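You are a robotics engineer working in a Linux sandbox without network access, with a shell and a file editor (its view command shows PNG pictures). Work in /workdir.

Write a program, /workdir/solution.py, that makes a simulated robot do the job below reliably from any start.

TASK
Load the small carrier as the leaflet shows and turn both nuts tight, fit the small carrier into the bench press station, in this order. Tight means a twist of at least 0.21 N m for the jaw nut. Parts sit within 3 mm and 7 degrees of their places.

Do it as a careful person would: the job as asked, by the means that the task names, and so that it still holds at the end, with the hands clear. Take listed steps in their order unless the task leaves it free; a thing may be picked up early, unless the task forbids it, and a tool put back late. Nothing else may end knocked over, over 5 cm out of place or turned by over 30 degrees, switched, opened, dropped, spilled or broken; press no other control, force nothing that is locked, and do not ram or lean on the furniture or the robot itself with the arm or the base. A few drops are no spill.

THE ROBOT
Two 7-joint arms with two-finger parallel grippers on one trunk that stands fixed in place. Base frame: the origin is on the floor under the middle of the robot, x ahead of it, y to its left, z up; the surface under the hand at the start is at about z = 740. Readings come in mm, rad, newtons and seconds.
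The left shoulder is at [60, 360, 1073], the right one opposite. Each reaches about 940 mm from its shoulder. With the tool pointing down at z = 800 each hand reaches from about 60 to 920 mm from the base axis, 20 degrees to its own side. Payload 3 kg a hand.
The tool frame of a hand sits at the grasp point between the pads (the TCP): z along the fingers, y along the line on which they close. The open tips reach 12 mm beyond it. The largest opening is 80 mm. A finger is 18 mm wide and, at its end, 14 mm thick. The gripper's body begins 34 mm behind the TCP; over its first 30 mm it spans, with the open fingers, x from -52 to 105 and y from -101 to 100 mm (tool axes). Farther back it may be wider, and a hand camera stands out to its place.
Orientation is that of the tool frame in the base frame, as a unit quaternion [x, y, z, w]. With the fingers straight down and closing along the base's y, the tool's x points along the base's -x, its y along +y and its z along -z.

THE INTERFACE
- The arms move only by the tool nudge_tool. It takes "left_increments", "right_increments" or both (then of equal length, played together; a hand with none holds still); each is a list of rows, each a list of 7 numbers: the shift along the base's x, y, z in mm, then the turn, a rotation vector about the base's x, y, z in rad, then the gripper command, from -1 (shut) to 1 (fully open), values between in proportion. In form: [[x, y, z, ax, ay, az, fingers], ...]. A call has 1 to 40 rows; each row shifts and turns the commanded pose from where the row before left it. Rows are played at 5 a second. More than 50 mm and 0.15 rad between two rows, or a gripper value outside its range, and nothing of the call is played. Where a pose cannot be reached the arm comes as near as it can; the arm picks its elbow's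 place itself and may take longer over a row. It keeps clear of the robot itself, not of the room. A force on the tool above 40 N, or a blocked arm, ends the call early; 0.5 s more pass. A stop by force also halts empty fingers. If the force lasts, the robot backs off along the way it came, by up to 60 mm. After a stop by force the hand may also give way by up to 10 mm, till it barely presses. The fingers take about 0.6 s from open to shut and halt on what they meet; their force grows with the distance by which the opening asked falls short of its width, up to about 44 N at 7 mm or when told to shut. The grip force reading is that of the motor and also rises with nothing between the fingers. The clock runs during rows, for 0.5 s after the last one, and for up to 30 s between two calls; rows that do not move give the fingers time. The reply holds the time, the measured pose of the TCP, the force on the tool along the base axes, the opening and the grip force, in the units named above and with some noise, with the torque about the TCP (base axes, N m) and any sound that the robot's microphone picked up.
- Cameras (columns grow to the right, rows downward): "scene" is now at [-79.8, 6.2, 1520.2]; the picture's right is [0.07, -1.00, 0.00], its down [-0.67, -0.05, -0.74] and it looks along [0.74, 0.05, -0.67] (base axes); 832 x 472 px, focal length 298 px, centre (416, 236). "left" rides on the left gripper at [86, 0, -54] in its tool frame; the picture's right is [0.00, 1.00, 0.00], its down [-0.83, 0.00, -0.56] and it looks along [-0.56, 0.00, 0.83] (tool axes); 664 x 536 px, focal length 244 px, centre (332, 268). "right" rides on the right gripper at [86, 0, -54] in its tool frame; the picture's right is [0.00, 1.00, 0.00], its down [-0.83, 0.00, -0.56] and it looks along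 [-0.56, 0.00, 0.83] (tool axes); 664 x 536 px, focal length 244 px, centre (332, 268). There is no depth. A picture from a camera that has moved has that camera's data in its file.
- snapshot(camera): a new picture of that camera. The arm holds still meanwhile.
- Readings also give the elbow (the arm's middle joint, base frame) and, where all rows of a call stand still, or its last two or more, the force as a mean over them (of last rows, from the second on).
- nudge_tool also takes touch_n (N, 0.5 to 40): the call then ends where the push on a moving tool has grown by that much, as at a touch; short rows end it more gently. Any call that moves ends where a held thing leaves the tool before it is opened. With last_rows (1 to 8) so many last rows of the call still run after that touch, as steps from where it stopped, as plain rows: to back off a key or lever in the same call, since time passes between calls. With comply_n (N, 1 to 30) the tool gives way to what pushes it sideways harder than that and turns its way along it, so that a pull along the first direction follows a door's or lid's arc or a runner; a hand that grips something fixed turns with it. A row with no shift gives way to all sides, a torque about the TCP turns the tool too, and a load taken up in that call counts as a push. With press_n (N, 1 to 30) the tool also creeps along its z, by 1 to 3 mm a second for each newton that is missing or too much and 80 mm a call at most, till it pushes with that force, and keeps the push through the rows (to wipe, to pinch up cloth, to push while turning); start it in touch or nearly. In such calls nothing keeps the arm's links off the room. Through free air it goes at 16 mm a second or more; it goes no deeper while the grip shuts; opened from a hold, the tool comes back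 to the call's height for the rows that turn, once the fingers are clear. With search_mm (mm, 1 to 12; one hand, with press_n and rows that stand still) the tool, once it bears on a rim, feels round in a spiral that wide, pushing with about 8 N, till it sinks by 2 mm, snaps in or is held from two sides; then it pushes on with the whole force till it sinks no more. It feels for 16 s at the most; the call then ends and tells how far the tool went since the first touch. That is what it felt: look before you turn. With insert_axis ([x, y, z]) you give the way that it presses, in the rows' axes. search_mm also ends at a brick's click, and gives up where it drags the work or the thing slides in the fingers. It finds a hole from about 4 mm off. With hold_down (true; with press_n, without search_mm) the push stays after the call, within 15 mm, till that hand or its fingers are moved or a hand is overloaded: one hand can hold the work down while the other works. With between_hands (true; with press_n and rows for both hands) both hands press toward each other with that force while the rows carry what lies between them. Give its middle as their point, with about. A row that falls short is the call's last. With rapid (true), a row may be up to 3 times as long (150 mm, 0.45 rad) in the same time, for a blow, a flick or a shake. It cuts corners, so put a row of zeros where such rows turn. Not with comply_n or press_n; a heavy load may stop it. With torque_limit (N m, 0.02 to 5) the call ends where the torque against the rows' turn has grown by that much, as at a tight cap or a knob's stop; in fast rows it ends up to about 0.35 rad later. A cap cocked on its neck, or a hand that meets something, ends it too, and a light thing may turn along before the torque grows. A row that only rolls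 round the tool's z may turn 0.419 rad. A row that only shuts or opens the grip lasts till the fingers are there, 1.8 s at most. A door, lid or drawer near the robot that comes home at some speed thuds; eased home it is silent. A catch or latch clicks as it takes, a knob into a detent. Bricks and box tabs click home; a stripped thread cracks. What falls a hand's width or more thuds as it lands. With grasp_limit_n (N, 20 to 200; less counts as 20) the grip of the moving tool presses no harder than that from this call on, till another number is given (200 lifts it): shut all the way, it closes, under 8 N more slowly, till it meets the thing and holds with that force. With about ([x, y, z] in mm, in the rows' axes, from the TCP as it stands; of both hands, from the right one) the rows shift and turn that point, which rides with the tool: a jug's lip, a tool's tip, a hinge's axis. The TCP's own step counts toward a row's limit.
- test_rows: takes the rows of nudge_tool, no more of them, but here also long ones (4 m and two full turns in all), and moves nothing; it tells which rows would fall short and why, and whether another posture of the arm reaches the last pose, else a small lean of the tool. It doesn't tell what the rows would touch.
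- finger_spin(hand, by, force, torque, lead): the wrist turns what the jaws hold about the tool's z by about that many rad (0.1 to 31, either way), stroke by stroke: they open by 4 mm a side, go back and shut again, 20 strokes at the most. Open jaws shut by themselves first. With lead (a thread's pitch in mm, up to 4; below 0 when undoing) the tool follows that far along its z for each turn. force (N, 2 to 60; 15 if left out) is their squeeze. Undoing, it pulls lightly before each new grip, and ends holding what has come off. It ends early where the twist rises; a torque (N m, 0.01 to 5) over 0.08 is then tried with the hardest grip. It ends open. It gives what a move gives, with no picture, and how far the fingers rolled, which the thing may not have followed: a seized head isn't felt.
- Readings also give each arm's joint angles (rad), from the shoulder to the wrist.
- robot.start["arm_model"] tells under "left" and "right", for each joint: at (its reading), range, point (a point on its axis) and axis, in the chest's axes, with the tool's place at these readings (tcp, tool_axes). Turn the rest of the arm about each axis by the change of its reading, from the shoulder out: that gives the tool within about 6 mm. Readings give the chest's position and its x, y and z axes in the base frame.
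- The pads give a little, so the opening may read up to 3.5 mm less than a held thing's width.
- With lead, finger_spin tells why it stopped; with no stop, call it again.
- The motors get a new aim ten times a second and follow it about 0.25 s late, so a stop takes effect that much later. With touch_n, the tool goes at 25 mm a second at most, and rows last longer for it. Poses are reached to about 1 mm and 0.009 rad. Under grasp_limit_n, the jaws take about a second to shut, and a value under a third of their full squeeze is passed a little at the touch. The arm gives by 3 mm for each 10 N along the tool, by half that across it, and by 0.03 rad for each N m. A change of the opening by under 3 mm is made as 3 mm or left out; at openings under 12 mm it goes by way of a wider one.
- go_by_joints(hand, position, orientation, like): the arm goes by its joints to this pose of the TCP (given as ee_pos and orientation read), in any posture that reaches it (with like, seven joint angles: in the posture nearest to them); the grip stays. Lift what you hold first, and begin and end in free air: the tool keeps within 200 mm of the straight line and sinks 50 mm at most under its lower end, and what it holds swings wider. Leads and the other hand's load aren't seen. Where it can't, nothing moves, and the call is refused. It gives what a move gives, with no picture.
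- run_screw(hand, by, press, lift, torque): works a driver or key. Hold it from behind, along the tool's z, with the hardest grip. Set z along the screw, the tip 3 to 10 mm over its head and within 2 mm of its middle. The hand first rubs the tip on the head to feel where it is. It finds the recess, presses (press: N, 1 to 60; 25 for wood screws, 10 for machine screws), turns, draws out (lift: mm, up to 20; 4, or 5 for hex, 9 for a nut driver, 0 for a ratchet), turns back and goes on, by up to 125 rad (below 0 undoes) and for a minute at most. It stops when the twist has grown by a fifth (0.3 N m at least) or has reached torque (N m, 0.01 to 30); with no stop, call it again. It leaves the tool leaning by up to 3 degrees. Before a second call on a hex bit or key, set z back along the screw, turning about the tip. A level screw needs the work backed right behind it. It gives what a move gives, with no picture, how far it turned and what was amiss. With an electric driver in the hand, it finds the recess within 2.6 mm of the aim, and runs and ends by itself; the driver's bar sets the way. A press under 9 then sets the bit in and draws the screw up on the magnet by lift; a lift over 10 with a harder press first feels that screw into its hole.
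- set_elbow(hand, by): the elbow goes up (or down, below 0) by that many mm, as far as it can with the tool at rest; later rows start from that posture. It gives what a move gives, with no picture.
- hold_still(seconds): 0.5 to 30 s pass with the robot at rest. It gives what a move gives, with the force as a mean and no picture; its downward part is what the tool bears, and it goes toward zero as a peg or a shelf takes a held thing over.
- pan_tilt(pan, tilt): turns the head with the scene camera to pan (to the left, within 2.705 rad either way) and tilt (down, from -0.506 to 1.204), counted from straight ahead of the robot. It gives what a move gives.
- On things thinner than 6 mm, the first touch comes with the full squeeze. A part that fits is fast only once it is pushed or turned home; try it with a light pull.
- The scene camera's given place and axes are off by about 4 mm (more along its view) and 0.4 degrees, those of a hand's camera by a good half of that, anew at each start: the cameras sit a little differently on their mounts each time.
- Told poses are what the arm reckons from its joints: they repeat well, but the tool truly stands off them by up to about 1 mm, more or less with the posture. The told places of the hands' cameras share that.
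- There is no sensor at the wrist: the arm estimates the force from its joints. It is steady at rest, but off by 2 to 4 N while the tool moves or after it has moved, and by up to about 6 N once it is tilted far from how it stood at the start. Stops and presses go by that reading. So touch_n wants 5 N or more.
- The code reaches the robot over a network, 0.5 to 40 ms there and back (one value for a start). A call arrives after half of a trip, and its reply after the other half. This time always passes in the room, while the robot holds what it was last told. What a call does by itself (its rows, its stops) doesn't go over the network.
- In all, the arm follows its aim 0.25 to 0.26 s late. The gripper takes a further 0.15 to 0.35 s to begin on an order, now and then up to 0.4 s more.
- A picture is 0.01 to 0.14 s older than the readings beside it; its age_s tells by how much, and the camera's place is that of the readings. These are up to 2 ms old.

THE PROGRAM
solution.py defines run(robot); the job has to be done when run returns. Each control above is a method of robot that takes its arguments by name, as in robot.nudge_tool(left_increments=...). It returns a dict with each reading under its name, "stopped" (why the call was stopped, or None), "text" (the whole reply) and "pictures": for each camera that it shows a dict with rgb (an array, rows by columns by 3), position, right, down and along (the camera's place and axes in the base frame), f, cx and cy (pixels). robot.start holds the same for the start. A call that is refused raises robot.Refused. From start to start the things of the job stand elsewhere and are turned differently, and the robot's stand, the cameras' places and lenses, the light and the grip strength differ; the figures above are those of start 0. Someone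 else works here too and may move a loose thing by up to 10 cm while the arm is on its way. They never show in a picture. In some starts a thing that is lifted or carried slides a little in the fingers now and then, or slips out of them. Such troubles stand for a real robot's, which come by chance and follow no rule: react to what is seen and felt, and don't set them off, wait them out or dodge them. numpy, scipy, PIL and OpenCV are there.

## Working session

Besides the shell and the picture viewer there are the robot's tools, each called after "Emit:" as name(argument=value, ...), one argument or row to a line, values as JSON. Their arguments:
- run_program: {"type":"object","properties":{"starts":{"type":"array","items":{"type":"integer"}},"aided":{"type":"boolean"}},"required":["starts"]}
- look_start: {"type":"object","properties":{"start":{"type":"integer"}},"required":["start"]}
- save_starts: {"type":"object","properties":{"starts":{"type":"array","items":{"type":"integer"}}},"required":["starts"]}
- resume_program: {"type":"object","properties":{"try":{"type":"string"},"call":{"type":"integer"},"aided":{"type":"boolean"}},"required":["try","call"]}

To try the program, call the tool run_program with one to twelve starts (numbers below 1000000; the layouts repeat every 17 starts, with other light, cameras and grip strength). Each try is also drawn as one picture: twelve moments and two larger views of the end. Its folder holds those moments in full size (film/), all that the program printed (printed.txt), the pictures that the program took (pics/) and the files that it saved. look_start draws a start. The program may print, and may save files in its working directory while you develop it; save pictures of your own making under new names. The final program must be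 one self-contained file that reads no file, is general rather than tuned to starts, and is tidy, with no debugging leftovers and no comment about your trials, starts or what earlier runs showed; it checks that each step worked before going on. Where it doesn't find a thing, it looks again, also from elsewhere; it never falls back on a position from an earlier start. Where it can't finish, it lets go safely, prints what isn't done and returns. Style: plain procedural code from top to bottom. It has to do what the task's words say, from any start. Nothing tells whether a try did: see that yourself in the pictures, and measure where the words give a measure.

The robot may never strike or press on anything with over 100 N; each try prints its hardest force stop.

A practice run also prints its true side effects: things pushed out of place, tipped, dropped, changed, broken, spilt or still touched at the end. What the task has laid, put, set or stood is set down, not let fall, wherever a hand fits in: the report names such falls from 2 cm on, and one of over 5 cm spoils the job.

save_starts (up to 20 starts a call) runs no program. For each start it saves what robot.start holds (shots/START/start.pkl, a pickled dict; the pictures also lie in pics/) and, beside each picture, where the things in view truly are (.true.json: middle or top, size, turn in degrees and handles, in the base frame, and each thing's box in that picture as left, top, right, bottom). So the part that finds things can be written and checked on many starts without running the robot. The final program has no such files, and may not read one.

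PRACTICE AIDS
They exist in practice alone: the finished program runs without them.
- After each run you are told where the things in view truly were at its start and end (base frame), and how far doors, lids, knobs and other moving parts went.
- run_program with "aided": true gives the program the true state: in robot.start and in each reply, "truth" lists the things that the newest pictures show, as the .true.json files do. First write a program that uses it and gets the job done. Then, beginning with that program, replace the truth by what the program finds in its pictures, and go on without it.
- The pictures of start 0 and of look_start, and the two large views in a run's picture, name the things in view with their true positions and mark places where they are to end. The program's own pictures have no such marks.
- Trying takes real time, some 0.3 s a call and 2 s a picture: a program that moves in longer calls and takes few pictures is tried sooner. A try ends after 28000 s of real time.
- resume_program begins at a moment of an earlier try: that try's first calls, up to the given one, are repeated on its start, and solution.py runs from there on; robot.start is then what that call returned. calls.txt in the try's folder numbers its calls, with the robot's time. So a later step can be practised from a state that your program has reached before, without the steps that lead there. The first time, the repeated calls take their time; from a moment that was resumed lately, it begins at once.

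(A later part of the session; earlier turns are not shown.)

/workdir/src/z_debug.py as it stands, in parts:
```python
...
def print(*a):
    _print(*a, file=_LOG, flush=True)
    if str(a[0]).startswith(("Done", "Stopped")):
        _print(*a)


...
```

```bash
cd /workdir && sed -n 900,1280p solution.py
```

```text
            free = np.all([np.linalg.norm((moved(place, shifts) - twin[:3, 3])[:, :2], axis=1) > 9
                           for twin in twins(kind)], axis=0)
            for pose in [place @ turn(z=yaw) @ resting(kind, stance) for yaw in yaws]:
                merit = free * np.array([merits(view, SHAPES[kind], pose, shifts) for view in views])
                for trials, score in [(together, merit.mean(0))] + [(alone, single) for single in merit]:
                    trials.append((score.max(), shift(*shifts[score.argmax()]) @ pose))
        poses += likeliest(together, count) + likeliest(alone, count // 2)
    return poses


def refine(views, kind, pose, leans, relief):
    """The best match of a part near a pose, at any of the given leans from it, and its share.

    A match counts for less where much of it is hidden, and for nothing where it is another part, is sunk or floats.
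    """
    shape, middle = SHAPES[kind], middle_of(kind, pose)
    poses = [middle @ turn(x, y, z) @ inverse(middle) @ pose for x in leans for y in leans for z in (-7, 0, 7)]
    pose, share = search(views, shape, poses, np.eye(3), (5, 5, 8), (3, 3, 3, 8, 8, 8))
    outline = moved(pose, outline_of(kind))
    other = any(np.linalg.norm((middle_of(kind, pose) - twin)[:3, 3]) < 8 for twin in twins(kind))
    sunk = outline[:, 2].max() < np.median(ground(relief, outline)) + 0.6 * min(width_of(kind), length_of(kind))
    if other or sunk or overlap(maximum_filter(relief, 5), pose, outline_of(kind)) < -5:
        return pose, 0.0
    in_sight = sum(len(seen_edges(view, shape, pose)[0]) for view in views)
    in_all = sum(len(seen_edges(dict(view, solids=[]), shape, pose)[0]) for view in views)
    return pose, share * min(1, in_sight / (0.6 * in_all + 1))


def hand_for_side(hand, pose):
    """The given hand, or the other one where the pose lies well on that one's side."""
    return "left" if pose[1, 3] > 165 else "right" if pose[1, 3] < -150 else hand


def hand_for(hand, pose):
    hand = hand_for_side(hand, pose)
    make_way_for(hand)
    return hand


def look_round(hand, place):
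    """Finds the carrier and the boards anew, if they stand near a place."""
    for name in ("carrier", *BOARDS.values()):
        if apart(bench[name], place) < 220:
            find(hand_for(hand, bench[name]), name)


def ranked(views, kind, poses, relief):
    """The matches of a part near the given poses, the best first."""
    views = [behind(view, *things()) for view in views]
    found = [refine(views, kind, pose, (-30, -15, 0, 15, 30), relief) for pose in poses]
    return sorted(found, key=lambda match: -match[1])


def look_closely(hand, kind, middle, guesses, relief):
    """Looks at a supposed part from near by and from three sides. Returns its pose and its share."""
    hand, views = hand_for(hand, middle), []
    for wound in (-120, 0, 120):
        above = within_reach(hand, pose_from(*middle[:2, 3], middle[2, 3] + 60, 0, 0, middle_yaw(hand, middle) + wound))
        higher = max(0, overlap(relief, above, hand_points(80)) + HEADROOM)
        if higher < 100 and spare_reach(hand, above) > 0:
            travel(hand, shift(z=higher) @ above, 80)
            views.append(look(hand))
    if not views:
        return middle, 0.0
    poses = [guess for guess in guesses if apart(guess, middle) < 25] + sightings(views, kind, middle, 12, relief, 1)
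    pose, _ = ranked(views, kind, poses, relief)[0]
    pose, share = refine([behind(view, *things()) for view in views], kind, pose, (-7, 0, 7), relief)
    sunk = overlap(relief, pose, outline_of(kind))
    return shift(z=sunk) @ pose if abs(sunk) < 2 else pose, share


def find_loose(hand, name, kind, lost, last):
    """Finds a part that has fallen or been moved, beginning where it was lost."""
    relief, checked = relief_of(things()), []
    guesses = [last] + [pose for _, other, owner, home, seat in STACK + TOOLS if other == kind
                        for pose in (bench[BOARDS[owner]] @ upright(*home), bench["carrier"] @ upright(*seat))]
    elsewhere = [bench["press"] @ shift(x, y) for x in (-350, -160) for y in range(-320, 631, 190)]
    for centre in [lost] + sorted(elsewhere, key=lambda centre: apart(centre, lost)):
        views = list(itertools.islice(overviews(hand_for(hand, centre), centre), 3))
        poses = sightings(views, kind, centre, 100, relief, max(3, 10 - 4 * len(PARTS[kind]["fallen"])))
        poses += [guess for guess in guesses if apart(guess, centre) < 150]
        for guess, far_share in ranked(views, kind, poses, relief):
            middle = middle_of(kind, guess)
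            if far_share > 0.55 and all(apart(middle, other) > 12 for other in checked):
                checked.append(middle)
                pose, share = look_closely(hand, kind, middle, [guess] + guesses, relief)
                if share > 0.62:
                    return pose
    raise RuntimeError(f"the {name} was not found")


# ---------------------------------------------------------------- choosing a grip
# A hold is a part's pose in the tool frame.

def hold_for_seat(hand, kind, seat, hold, width, relief):
    """The hold, counted so that the hand fits over the seat; None where it fits in no way."""
    grasp, usual = inverse(hold), usual_grasp(kind)
    as_usual = alike(grasp, usual, 6, 8) and grasp[2, 3] > usual[2, 3] - 2
    for same in equals(kind, hold):
        tool = bench["carrier"] @ seat @ inverse(same)
        if comfortable(hand, tool) if as_usual else usable(hand, tool, width + LOOSE, relief, 5):
            return same
    return None


def hold_for_bench(kind, hold, width):
    """The hold and the pose of rest, as near to standing as can be, for setting a part down; None if there is none."""
    for stance in [np.eye(4)] + PARTS[kind]["fallen"]:
        rest = resting(kind, stance)
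        same = min(equals(kind, hold), key=lambda same: tilt_of(rest @ inverse(same) @ DOWN))
        tool = rest @ inverse(same)
        if tilt_of(tool @ DOWN) < STEEPEST and moved(tool, hand_points(width + LOOSE))[:, 2].min() > 0:
            return same, rest
    return None


def pinch_faces(kind, pose):
    """Where a part can be pinched: the line of closing, the width, and points midway between the two faces."""
    half_x, half_y, bottom, top = PARTS[kind]["body"]
    halves, body = np.array([half_x, half_y, (top - bottom) / 2]), pose @ shift(z=(top + bottom) / 2)
    if kind in ROUND:
        body = body @ turn(z=np.degrees(np.arctan2(-body[2, 0], body[2, 1])))
        spins = range(0, 180, 30) if abs(body[2, 2]) > 0.97 else [0]
        sides = [(body @ turn(z=spin), 0, halves * (0, 0, 1)) for spin in spins]
    else:
        sides = [(body, 0, halves * (0, 1, 1)), (body, 1, halves * (1, 0, 1))]
    end_spans = np.minimum(halves, 2.5 if kind in ROUND else 13) * (1, 1, 0)
    ends = (pose @ shift(z=length_of(kind) / 2), 2, end_spans)
    for place, axis, spans in sides + [ends]:
        width = (2 * half_x, 2 * half_y, length_of(kind))[axis]
        if abs(place[2, axis]) < 0.65 and width < 80 - LOOSE:
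            for sign in (1, -1):
                yield sign * place[:3, axis], width, moved(place, grid_of(np.eye(3), spans, 1.5))


def pinches(hand, kind, pose, relief):
    """The ways to close the fingers on a part as it lies: how awkward each is, the tool's pose and the width."""
    for closing, width, face in pinch_faces(kind, pose):
        sideways = np.cross(closing, (0, 0, -1)) / np.linalg.norm(closing[:2])
        square = shift(*face.mean(0))
        square[:3, :3] = np.stack([sideways, closing, np.cross(sideways, closing)], 1)
        for lean in (0, 18, -18, 35, -35, 44, 52):
            for aside in range(-25, 26, 5):
                tool = square @ shift(aside) @ turn(y=lean) @ shift(z=-3)
                if not comfortable(hand, tool, 5):
                    continue
                tool = tool @ shift(z=min(0, 29 + moved(inverse(tool) @ pose, corners_of(kind))[:, 2].min()))
                higher = max(0, arm_overlap(hand, relief, tool, hand_points(width + LOOSE)) + 0.3)
                tool = shift(*square[:3, 2] * higher / square[2, 2]) @ tool
                x, _, z = moved(inverse(tool), face).T
                bite = np.min([9 - abs(x), 11.5 - z, z + 4], axis=0).max()
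                if bite > 2:
                    yield abs(lean) / 20 + abs(x.mean()) / 5 - min(bite, 6) + 3 * (width != width_of(kind)), tool, width


def grasps_for(hand, kind, pose, seat):
    """The grasps of a part, the handiest first, each as the part's pose, the tool's pose and the width.

    Those that lead straight to the seat come before those that only serve to set the part right.
    """
    relief = relief_of(things())
    if tilt_of(pose) < 2.5:
        pose = upright(*pose[:3, 3], yaw_of(pose))
    for same in equals(kind, pose):
        tool = same @ usual_grasp(kind)
        if tilt_of(same) < 30 and usable(hand, within_reach(hand, tool), width_of(kind) + LOOSE, relief):
            yield same, tool, width_of(kind)
            break
    choices, offered = [], []
    for awkward, tool, width in pinches(hand, kind, pose, maximum_filter(relief, 5)):
        hold = inverse(tool) @ pose
        on_bench = hold_for_bench(kind, hold, width)
        if hold_for_seat(hand, kind, seat, hold, width, relief) is not None:
            choices.append((awkward, tool, width))
        elif on_bench is not None:
            choices.append((awkward + 5 + tilt_of(on_bench[1]) / 2, tool, width))
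    for _, tool, width in sorted(choices, key=lambda choice: choice[0]):
        if not any(alike(tool, other, 60, 25) for other in offered):
            offered.append(tool)
            yield pose, tool, width


def room_for(hand, kind, hold, width, rest):
    """A free, level place near the hand at which it can set a held part to rest, and if possible grip it better."""
    relief = maximum_filter(relief_of(things()), 11)
    radius = np.linalg.norm(moved(rest, corners_of(kind))[:, :2], axis=1).max()
    footprint = grid_of(np.eye(3)[:2], (radius + 10, radius + 10), 2)
    spots = [bench["press"] @ shift(x, y) for x in range(-390, -149, 20) for y in range(-360, 601, 20)]
    spots = [shift(z=ground(relief, spot[:3, 3]) - TABLE) @ spot for spot in spots
             if np.ptp(ground(relief, moved(spot, footprint))) < 0.1
             and apart(spot, bench["carrier"]) > 140 and hand_for_side(hand, spot) == hand]
    places = [spot @ turn(z=yaw) for spot in sorted(spots, key=lambda spot: apart(spot, tool_pose(hand)))
              for yaw in range(0, 360, 15)]
    setting = (rest @ inverse(hold), width + LOOSE)
    better = (usual_grasp(kind), width_of(kind) + WIDER) if tilt_of(rest) < 1 else (TIPPING, 70)
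    for grasps, place in itertools.product(([setting, better], [setting]), places):
        if all(usable(hand, place @ grasp, opening, relief, 10) for grasp, opening in grasps):
            return place @ rest
    raise RuntimeError(f"there is no room to set a {kind} down")


# ---------------------------------------------------------------- loading

def draw_closer(hand, jaw, by):
    """Hooks both fingers behind a jaw that lies too far off to be gripped, and draws it closer."""
    outward = jaw if abs(wrapped(yaw_of(jaw) - bearing(hand, jaw))) < 90 else jaw @ turn(z=180)
    hook = outward @ shift(31, 0, 17.5) @ turn(y=-35) @ turn(z=180) @ DOWN
    travel(hand, shift(z=30) @ hook, 44)
    if not move(hand, hook, step=6, touch_n=10):
        rise(hand, 1.5)
    move(hand, shift(*-(by + 6) * outward[:3, 0]) @ tool_pose(hand), step=4, touch_n=30)
    move(hand, shift(*5 * outward[:3, 0]) @ tool_pose(hand), shift(z=40) @ hook, step=12)
    return shift(*-by * outward[:3, 0]) @ jaw


def ways_out(kind, pose, relief):
    """Level shifts that would take a part toward open ground, the best first."""
    surroundings = maximum_filter(relief, 41)

    def crowding(way):
        there = shift(*way) @ pose
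        bumps = [overlap(relief, shift(*way * share) @ pose, outline_of(kind)) for share in (0.25, 0.5, 0.75, 1)]
        near_edge = max(0, -400 - (inverse(bench["press"]) @ there)[0, 3])
        return 10 * np.maximum(bumps, 1).sum() + ground(surroundings, moved(there, outline_of(kind))).mean() + near_edge

    ways = sorted((moved(turn(z=yaw_of(pose) + angle), (30, 0, 0)) for angle in range(0, 360, 15)), key=crowding)
    return ways[:1] + [way for way in ways[1:] if crowding(way) < crowding(np.zeros(3))]


def push_clear(hand, kind, pose):
    """Pushes a flat part that the fingers can't get round toward open ground. Returns whether there was room to."""
    relief, outline = relief_of(things()), moved(pose, outline_of(kind))
    if np.ptp(outline[:, 2]) > 11:
        return False
    crowded = maximum_filter(relief_of(things() + [(SHAPES[kind], pose)]), 5)
    for way, lean, yaw in itertools.product(ways_out(kind, pose, relief), (0, 20), (0, 180, 90, -90)):
        line = upright(*middle_of(kind, pose)[:2, 3], outline[:, 2].min(), np.degrees(np.arctan2(way[1], way[0])))
        along, across, _ = moved(inverse(line), outline).T
        behind_it = along[abs(across) < 16].min() - (20 if yaw % 180 else 14)
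        tool = line @ shift(behind_it, 0, 14 + lean / 8) @ turn(y=-lean) @ turn(z=yaw) @ DOWN
        pushed = [shift(*way * share) @ tool for share in (0.4, 0.8, 1.2)]
        if usable(hand, tool, 2, crowded) and all(usable(hand, there, 2, relief) for there in pushed):
            travel(hand, shift(z=25) @ tool, 2)
            if move(hand, tool, step=5, touch_n=8):
                move(hand, pushed[-1], step=3, touch_n=15)
                move(hand, shift(*-way / 10) @ tool_pose(hand))
            rise(hand, 35)
            return True
    return False


def drag_clear(hand, kind, pose):
    """Sets the shut fingers on a part that they can't get round, and drags it toward open ground."""
    relief, middle = relief_of(things()), middle_of(kind, pose)
    way = ways_out(kind, pose, relief)[0]
    for aside, lean, yaw in itertools.product((0, 5, -5, 10, -10), (0, 20, 40), range(0, 360, 15)):
        tool = middle @ shift(z=1) @ turn(z=yaw) @ DOWN @ turn(y=lean) @ shift(7 * np.sign(lean), aside, -12)
        if all(usable(hand, shift(*way * share) @ tool, 0, relief) for share in (0, 0.5, 1)):
            travel(hand, shift(z=length_of(kind) / 2 + 15) @ tool, 2)
            if not move(hand, tool, step=3, touch_n=5):
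                pressed = shift(z=-1.5) @ tool_pose(hand)
                move(hand, pressed, shift(*way) @ pressed, step=3, touch_n=20)
            rise(hand, 35)
            return
    raise RuntimeError(f"a {kind} lies where the fingers can't get at it")


def pick(hand, kind, pose, square, width):
    """Closes the fingers on a part from a tool pose that is square to it. Returns whether they hold it."""
    grasp = within_reach(hand, square)
    back = np.array([0, 0, 1]) - square[2, 1] * square[:3, 1]
    travel(hand, shift(*28 * back) @ grasp, width + LOOSE)
    move(hand, shift(*24 * back) @ grasp)
    move(hand, grasp, step=10, touch_n=8)
    if tool_pose(hand)[2, 3] < grasp[2, 3] + 3:
        grip(hand, 0)
        if holding(hand, width):
            missed = inverse(square) @ tool_pose(hand)
            pitch = np.degrees(np.arctan2(missed[0, 2], missed[2, 2]))
            held.update(kind=kind, width=width,
                        hold=inverse(square @ shift(missed[0, 3], 0, missed[2, 3]) @ turn(y=pitch)) @ pose)
            return True
        grip(hand, width + LOOSE)
    rise(hand, 35)
    return False


def carry(hand, goal):
    """Takes the held part to a pose by the lowest way that is clear. Returns whether it got there."""
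    here, there = tool_pose(hand), goal @ inverse(held["hold"])
    stages = [([there], 12)]
    if not alike(here, there, 15, 15):
        low, high = corners_of(held["kind"]).min(0) - (5, 5, 0), corners_of(held["kind"]).max(0) + (5, 5, 0)
        points = np.vstack([hand_points(held["width"]), moved(held["hold"], box_points(*zip(low, high), 3))])
        detour, relief = shift(*(bench["carrier"] @ shift(110) - there)[:2, 3]) @ there, relief_of(things())
        ways = [[here, there]] + ([[here, detour, there]] if comfortable(hand, detour, 5) else [])
        routes = [low_route(hand, way, points, relief) for way in ways]
        route = min(routes, key=lambda route: route[:, 2].max() + len(route))
        stages = [([pose_from(*route[0])], 8), ([pose_from(*waypoint) for waypoint in route[1:]], 25)] + stages
    return all(move(hand, *poses, step=step) and holding(hand, held["width"]) for poses, step in stages)


def see_hold(view):
    """Brings the hold up to date from a picture: as it was, unless the part has clearly slid."""
    tool, shape, hold = view["tool"], SHAPES[held["kind"]], held["hold"]
    into_part = np.kron(np.eye(2), abs(hold[:3, :3].T))
    pose, share = fit([view], shape, tool @ hold, into_part @ (0.5, 0.2, 0.3, 0.7, 0.5, 0.2))
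    poses = [tool @ turn(y=pitch) @ hold for pitch in range(-24, 25, 3)]
    level = np.cross(tool[:3, 1], (0, 0, 1))
    slid, slid_share = search([view], shape, poses, (np.cross(level, tool[:3, 1]), level), (14, 2),
                              into_part @ (1.5, 0.3, 2, 1.5, 3, 0.5))
    if slid_share > max(share + 0.12, 0.55):
        held["hold"] = inverse(tool) @ slid
    elif share > 0.5:
        held["hold"] = inverse(tool) @ pose


def line_up(hand, seat):
    """Holds the part just over its seat, true to it by sight. Returns whether it is there."""
    entrance = shift(z=PARTS[held["kind"]]["entry"]) @ seat
    if not carry(hand, shift(z=11) @ bench["carrier"] @ entrance):
        return False
    view = look(hand)
    if not holding(hand, held["width"]):
        return False
    see_hold(behind(view, (stack(), bench["carrier"])))
    if not follow_carrier(behind(view, (SHAPES[held["kind"]], view["tool"] @ held["hold"]))):
        return False
    hover = bench["carrier"] @ entrance @ inverse(held["hold"])
    if not alike(hover, tool_pose(hand), 4, 3):
        return False
    sink_to(hand, shift(z=2) @ hover)
    return holding(hand, held["width"])


def insert(hand, seat):
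    """Lowers a lined-up part, feeling for the way where a rim holds it up. Returns whether it is on its seat."""
    def height():
        return (tool_pose(hand) @ held["hold"])[2, 3] - TABLE - seat[2, 3] - rest

    rest = PARTS[held["kind"]]["rest"]
    for feeling in ({}, {"search_mm": 4}, {"search_mm": 4}):
        if holding(hand, held["width"]):
            move(hand, shift(z=-height() - 2) @ tool_pose(hand), step=3, touch_n=7)
        if holding(hand, held["width"]) and height() > max(2, rest):
            play(hand, np.zeros((12, 6)), press_n=9, insert_axis=[0, 0, -1], **feeling)
        if holding(hand, held["width"]) and height() < max(2.5, rest):
            return True
    return False


def put_on_seat(hand, seat):
    """Puts the held part on its seat and lets go. Returns whether it did."""
    for _ in range(5):
        hold = hold_for_seat(hand, held["kind"], seat, held["hold"], held["width"], relief_of(things()))
        if hold is None or not holding(hand, held["width"]):
            break
        held["hold"] = hold
        if line_up(hand, seat) and insert(hand, seat):
            if PARTS[held["kind"]]["rest"]:
                rise(hand, 1.5)
            grip(hand, held["width"] + LOOSE)
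            rise(hand, 30)
            return True
    return False


def put_on_bench(hand, place):
    """Sets the part down, if it is still held, where it can be gripped anew. Returns where it last stood."""
    way = hold_for_bench(held["kind"], held["hold"], held["width"])
    if way is not None and holding(hand, held["width"]):
        held["hold"], rest = way
        place = room_for(hand, held["kind"], held["hold"], held["width"], rest)
        if carry(hand, shift(z=14) @ place):
            see_hold(look(hand))
            sink_to(hand, shift(z=3) @ place @ inverse(held["hold"]))
    let_go(hand)
    return place


def on_seat(kind, pose, seat):
```

```bash
cd /workdir && sed -n 1280,1600p solution.py
```

```text
def on_seat(kind, pose, seat):
    place = bench["carrier"] @ seat
    return any(alike(same, place, 2.5, 17 if kind in ROUND else 4) and tilt_of(same) < 5
               and abs(same[2, 3] - place[2, 3]) < 2.5 for same in equals(kind, pose))


def seen_seated(hand, kind, seat):
    """Whether the picture shows a part on its seat."""
    view = look(hand)
    follow_carrier(behind(view, (SHAPES[kind], bench["carrier"] @ seat)))
    view, place = behind(view, (stack(), bench["carrier"])), bench["carrier"] @ seat
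    pose, share = search([view], SHAPES[kind], [place], (place[:3, 2], place[:3, 0]), (3, 1), (0.5, 0.4, 3, 1, 1, 1))
    return share > 0.55 and on_seat(kind, pose, seat)


def load(name, hand, seat):
    """Brings a part from its board to its seat, taking it up again wherever it has fallen."""
    kind, board, home = waiting.pop(name)
    make_way_for(hand)
    last, misses = bench[board] @ home, 0
    pose = over_part(hand, kind, last)
    for _ in range(14):
        if pose is None:
            lost = tool_pose(hand)
            look_round(hand, lost)
            pose = find_loose(hand, name, kind, lost, last)
            hand = hand_for(hand, pose)
            if on_seat(kind, pose, seat):
                break
        last, pose = pose, None
        room = (inverse(bench[board]) @ last)[0, 3] - JAW_AT_NUTS
        if kind == "jaw" and spare_reach(hand, last @ usual_grasp(kind)) < 0 and tilt_of(last) < 2.5 and room > 5:
            pose = over_part(hand, kind, draw_closer(hand, last, min(room, 40)))
            continue
        grasp = next(itertools.islice(grasps_for(hand, kind, last, seat), misses // 2, 2), None)
        if grasp is None:
            if not push_clear(hand, kind, last):
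                drag_clear(hand, kind, last)
            misses = 0
        elif not pick(hand, kind, *grasp):
            misses += 1
        elif put_on_seat(hand, seat):
            if seen_seated(hand, kind, seat):
                break
        else:
            last, misses = put_on_bench(hand, last), 0
    else:
        raise RuntimeError(f"the {name} could not be put on its seat")
    loaded[name] = (kind, seat)


# ---------------------------------------------------------------- the carrier on the bench

def take_hold(grasp, width, opening):
    """Grips the carrier with the left hand."""
    make_way_for("left")
    for _ in range(3):
        over_carrier("left", shift(z=40) @ grasp, opening)
        target = within_reach("left", bench["carrier"] @ grasp)
        move("left", target, step=10, touch_n=8)
        if tool_pose("left")[2, 3] < target[2, 3] + 3:
            grip("left", 0)
            if holding("left", width):
                return
            grip("left", opening)
        rise("left", 40)
    raise RuntimeError("the carrier could not be gripped")


def slide_carrier(along):
    """Slides the carrier by its handle till it stands square before the press, that far along the press's x."""
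    place = bench["press"] @ shift(along)
    for _ in range(5):
        if alike(bench["carrier"], place, 12, 5):
            return
        grasp, width = (BY_BAR, 28) if loaded else (BY_BLOCK, 32)
        take_hold(grasp, width, 56)
        grasp_now = inverse(bench["carrier"]) @ tool_pose("left")
        move("left", shift(z=0.5) @ place @ grasp_now, step=10, swing=2.5)
        reached = tool_pose("left") @ inverse(grasp_now)
        bench["carrier"] = upright(*reached[:2, 3], TABLE, yaw_of(reached))
        grip("left", 56)
        rise("left", 40)
        over_carrier("left", shift(z=60) @ grasp, 56)
    raise RuntimeError("the carrier could not be brought before the press")


# ---------------------------------------------------------------- nuts

def roll(angle, swing, lead=0.0, **options):
    """Turns the right tool about the vertical, following a thread of that lead."""
    count = int(abs(angle) / swing) + 1
    return play("right", [[0, 0, lead * angle / 360 / count, 0, 0, np.radians(angle / count)]] * count, **options)


def around_nut(name):
    """Puts the open fingers round a nut, with the wrist wound back. Returns the nut's gap to the jaw."""
    def grasp():
        centre = bench["carrier"] @ loaded[name][1] @ shift(z=15)
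        return pose_from(*centre[:3, 3], 0, 0, middle_yaw("right", centre) + 150)

    if apart(tool_pose("right"), grasp()) > 5:
        over_carrier("right", inverse(bench["carrier"]) @ shift(z=30) @ grasp(), width_of("nut") + WIDER)
        move("right", grasp(), step=10, touch_n=8)
    else:
        roll((coordinates("right", grasp()) - coordinates("right", tool_pose("right")))[5], 23)
    view = look("right")
    if not follow_carrier(view, without=name):
        raise RuntimeError("the carrier can't be seen clearly")
    seat = loaded[name][1]
    pose, share = search([behind(view, (stack(without=name), bench["carrier"]))], SHAPES["nut"],
                         [bench["carrier"] @ seat], [(0, 0, 1)], [4], (0.4, 0.4, 3, 0.1, 0.1, 0.1))
    if share < 0.5:
        raise RuntimeError(f"the {name} is not on its stud")
    loaded[name] = ("nut", upright(*seat[:2, 3], max(pose[2, 3] - TABLE, JAW_TOP)))
    if np.linalg.norm((grasp() - tool_pose("right"))[:3, 3]) > 0.9:
        move("right", grasp())
    return pose[2, 3] - TABLE - JAW_TOP


def stroke(angle):
    """Turns the nut between the fingers on by that angle, and lets go of it. Returns how far the fingers turned."""
    grip("right", 0)
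    before = coordinates("right", tool_pose("right"))[5]
    roll(-angle, 23, PITCH)
    grip("right", width_of("nut") + WIDER)
    return before - coordinates("right", tool_pose("right"))[5]


def run_down(name):
    """Runs a nut down till it just meets the jaw; any farther, and one nut alone would tip the jaw.

    Counting the turns is finer than sight, so the pictures only set a clear miscount right.
    """
    gap = NUT_RUN
    bias = around_nut(name) - gap
    for _ in range(14):
        sunk = stroke(min(300, gap / PITCH * 360)) * PITCH / 360
        loaded[name] = ("nut", shift(z=-sunk) @ loaded[name][1])
        gap -= sunk
        seen = around_nut(name) - bias
        if abs(seen - gap) > 1.3:
            gap = seen
        if gap < 0.04:
            return
    raise RuntimeError(f"the {name} does not run down")


def tighten(name):
    """Turns a nut till the fingers slip round it. Returns whether it withstood the needed twist before that.

    A weak grip has to turn briskly to pass on enough twist.
    """
    around_nut(name)
    grip("right", 0)
    firm = not roll(-30, 6, torque_limit=TWIST)
    roll(-250, 23 if reading("right", "gripper_force") < 33 else 12, PITCH)
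    grip("right", width_of("nut") + WIDER)
    return firm


def tighten_nuts():
    """Tightens the nuts with the right hand, while the left one holds the carrier.

    They are drawn down by turns, so that the jaw stays level. The sense of twist is coarse, so each nut has to
    prove firm three times.
    """
    slide_carrier(WORK_PLACE)
    take_hold(BY_CAP, 40, 60)
    for name in NUTS:
        run_down(name)
    for name in NUTS[::-1] * 2:
        around_nut(name)
        stroke(20)
    proofs = dict.fromkeys(NUTS, 0)
    for name in NUTS[::-1] * 12:
        proofs[name] += tighten(name)
        if min(proofs.values()) >= 3:
            break
    else:
        raise RuntimeError("the nuts do not get tight")
    rise("right", 60, step=20)
    grip("left", 60)
    park("right")
    rise("left", 50)


# ---------------------------------------------------------------- the press

def tipped(angle):
    """The carrier with its nose raised by that angle and its handle's cap on the bench."""
    return shift(CAP[0, 3]) @ turn(y=-angle) @ inverse(CAP)


def see_at_press():
    """Looks at the carrier and the press together. Returns the carrier's pose in the press's axes."""
    press = bench["press"]
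    along = (inverse(press) @ bench["carrier"])[0, 3]
    stances = [np.eye(4), shift(z=BED)] + [tipped(angle) for angle in range(3, 16, 2)]
    poses = [press @ shift(along + x) @ turn(z=yaw) @ stance
             for x in (-40, 0, 40) for yaw in range(-6, 7, 2) for stance in stances]
    for aside in (0, 50, -50):
        travel("left", press @ shift(min(along - 100, -235), aside, 190) @ turn(y=-5) @ DOWN, 80)
        view = look("left")
        pose, share = search([view], stack(), poses, press[:3, :2].T, (20, 15), (4, 4, 1.5, 1.5, 1.5, 3))
        if share > 0.5:
            bench["carrier"] = pose
            press, share = fit([behind(view, (stack(), pose))], SHAPES["press"], press, (2, 2, 0.7, 0.1, 0.1, 0.3))
            if share > 0.6:
                bench["press"] = upright(*press[:2, 3], TABLE, yaw_of(press))
            return inverse(bench["press"]) @ pose
    find("left", "carrier")
    return inverse(bench["press"]) @ bench["carrier"]


def nose_onto_bed():
    """Takes the carrier by both ends of its jaw, tips it up on its cap and rests its nose on the press's bed."""
    for hand, grasp in BY_JAW.items():
        travel(hand, bench["carrier"] @ grasp @ shift(z=-40), 56)
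        move(hand, bench["carrier"] @ grasp @ shift(z=-25))
        move(hand, bench["carrier"] @ grasp, step=8, touch_n=8)
    for hand in SIDE:
        grip(hand, 0)
    hold = inverse(tool_pose("right")) @ bench["carrier"]
    start = (inverse(bench["press"]) @ bench["carrier"])[0, 3]
    for along, angle, options in ((start, 14, {}), (NOSE_ON_BED, 14, {}), (NOSE_ON_BED, 9, dict(touch_n=12))):
        if all(holding(hand, width_of("jaw")) for hand in SIDE):
            move_together(bench["carrier"] @ CAP, bench["press"] @ shift(along) @ tipped(angle) @ CAP, 12, **options)
            bench["carrier"] = tool_pose("right") @ hold
    for hand in SIDE:
        let_go(hand)
    make_way_for("left")


def push_home(force):
    """Takes the carrier by its handle, levels it and slides it in. Returns whether it met a stop."""
    target, met = bench["carrier"] @ BY_BAR, False
    travel("left", shift(-15, 0, 45) @ target, 52)
    move("left", shift(-10, 0, 30) @ target, step=10)
    move("left", target, step=8, touch_n=8)
    grip("left", 0)
    if holding("left", 28):
        start = (inverse(bench["press"]) @ bench["carrier"])[0, 3]
        move("left", bench["press"] @ shift(start, 0, BED + 1.5) @ BY_BAR, step=3, swing=1)
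        if holding("left", 28):
            met = not move("left", bench["press"] @ shift(14, 0, BED + 1) @ BY_BAR, step=5, touch_n=force)
        stop = (inverse(bench["press"]) @ tool_pose("left") @ inverse(BY_BAR))[0, 3]
        for back in (1.2, 1.7, 1.7):
            move("left", bench["press"] @ shift(stop - back, 0, BED) @ BY_BAR)
        bench["carrier"] = tool_pose("left") @ inverse(BY_BAR)
        met = met and holding("left", 28)
    grip("left", 52)
    move("left", shift(-25, 0, 60) @ tool_pose("left"), step=12)
    return met


def fit_into_press():
    slide_carrier(BEFORE_BED)
    at_stop = False
    for attempt in range(12):
        at = see_at_press()
        nose = moved(at, (54, 0, 0))
        if at_stop and alike(at, np.eye(4), 1.5 + attempt / 2.5, 3) and abs(at[2, 3] - BED) < 4:
            return
        if nose[0] > BED_EDGE + 10 and nose[2] > BED - 8:
            at_stop = push_home(min(15 + 2 * attempt, 25))
        elif tilt_of(at) < 2.5 and not alike(at, shift(BEFORE_BED), 15, 7):
            slide_carrier(BEFORE_BED)
        else:
            nose_onto_bed()
    raise RuntimeError("the carrier does not go home in the press")


# ---------------------------------------------------------------- the job

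def wind_up():
    """Lets go of whatever is still held and takes both hands clear."""
    busy = [hand for hand in SIDE if tool_pose(hand)[2, 3] < TRAVEL_HEIGHT or rig["opening"][hand] == 0]
    for action, hands in ((let_go, busy), (make_way_for, SIDE)):
        for hand in hands:
            with contextlib.suppress(RuntimeError, rig["robot"].Refused):
                action(hand)


def run(robot):
    rig.update(robot=robot, readings=robot.start, opening={"left": 80, "right": 80}, lens={})
    for record in (bench, waiting, loaded, held):
        record.clear()
    left_to_do = ["loading the stack", "tightening the nuts", "loading the guides and drifts", "fitting into the press"]
    try:
        survey()
        slide_carrier(WORK_PLACE)
        for name, _, hand, _, seat in STACK:
            load(name, hand, upright(*seat))
        left_to_do.pop(0)
        tighten_nuts()
        left_to_do.pop(0)
        for name, _, hand, _, seat in TOOLS:
            load(name, hand, upright(*seat))
        left_to_do.pop(0)
        fit_into_press()
        make_way_for("right")
        print("Done: the carrier is loaded, its nuts are tight and it stands in the press.")
    except (RuntimeError, ValueError, robot.Refused) as trouble:
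        print(f"Stopped: {trouble}. Not done: {', '.join(left_to_do)}.")
        wind_up()
```

```bash
cd /workdir && python3 - <<'E'
import ast,re,collections
src=open('solution.py').read()
t=ast.parse(src)
names=collections.Counter(n.id for n in ast.walk(t) if isinstance(n,ast.Name) and isinstance(n.ctx,ast.Load))
for n in t.body:
    if isinstance(n,ast.FunctionDef) and not names[n.name]: print('unused fn',n.name)
    if isinstance(n,ast.Assign):
        for x in ast.walk(n.targets[0]):
            if isinstance(x,ast.Name) and not names[x.id]: print('unused',x.id)
    if isinstance(n,(ast.Import,ast.ImportFrom)):
        for a in n.names:
            if not names[a.asname or a.name]: print('unused import',a.name)
for f in ast.walk(t):
    if isinstance(f,ast.FunctionDef):
        loads={n.id for n in ast.walk(f) if isinstance(n,ast.Name) and isinstance(n.ctx,ast.Load)}
        stores={n.id for n in ast.walk(f) if isinstance(n,ast.Name) and isinstance(n.ctx,ast.Store)}|{a.arg for a in f.args.args}
        for s in stores-loads-{'_'}: print(f.name,'unused local',s)
print([w for w in ('truth','open(','pickle','imwrite','debug') if w in src])
E
mkdir -p old/src_v6 && cp src/*.py old/src_v6/ && cp solution.py old/solution_v6.py
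```

```text
[]
```

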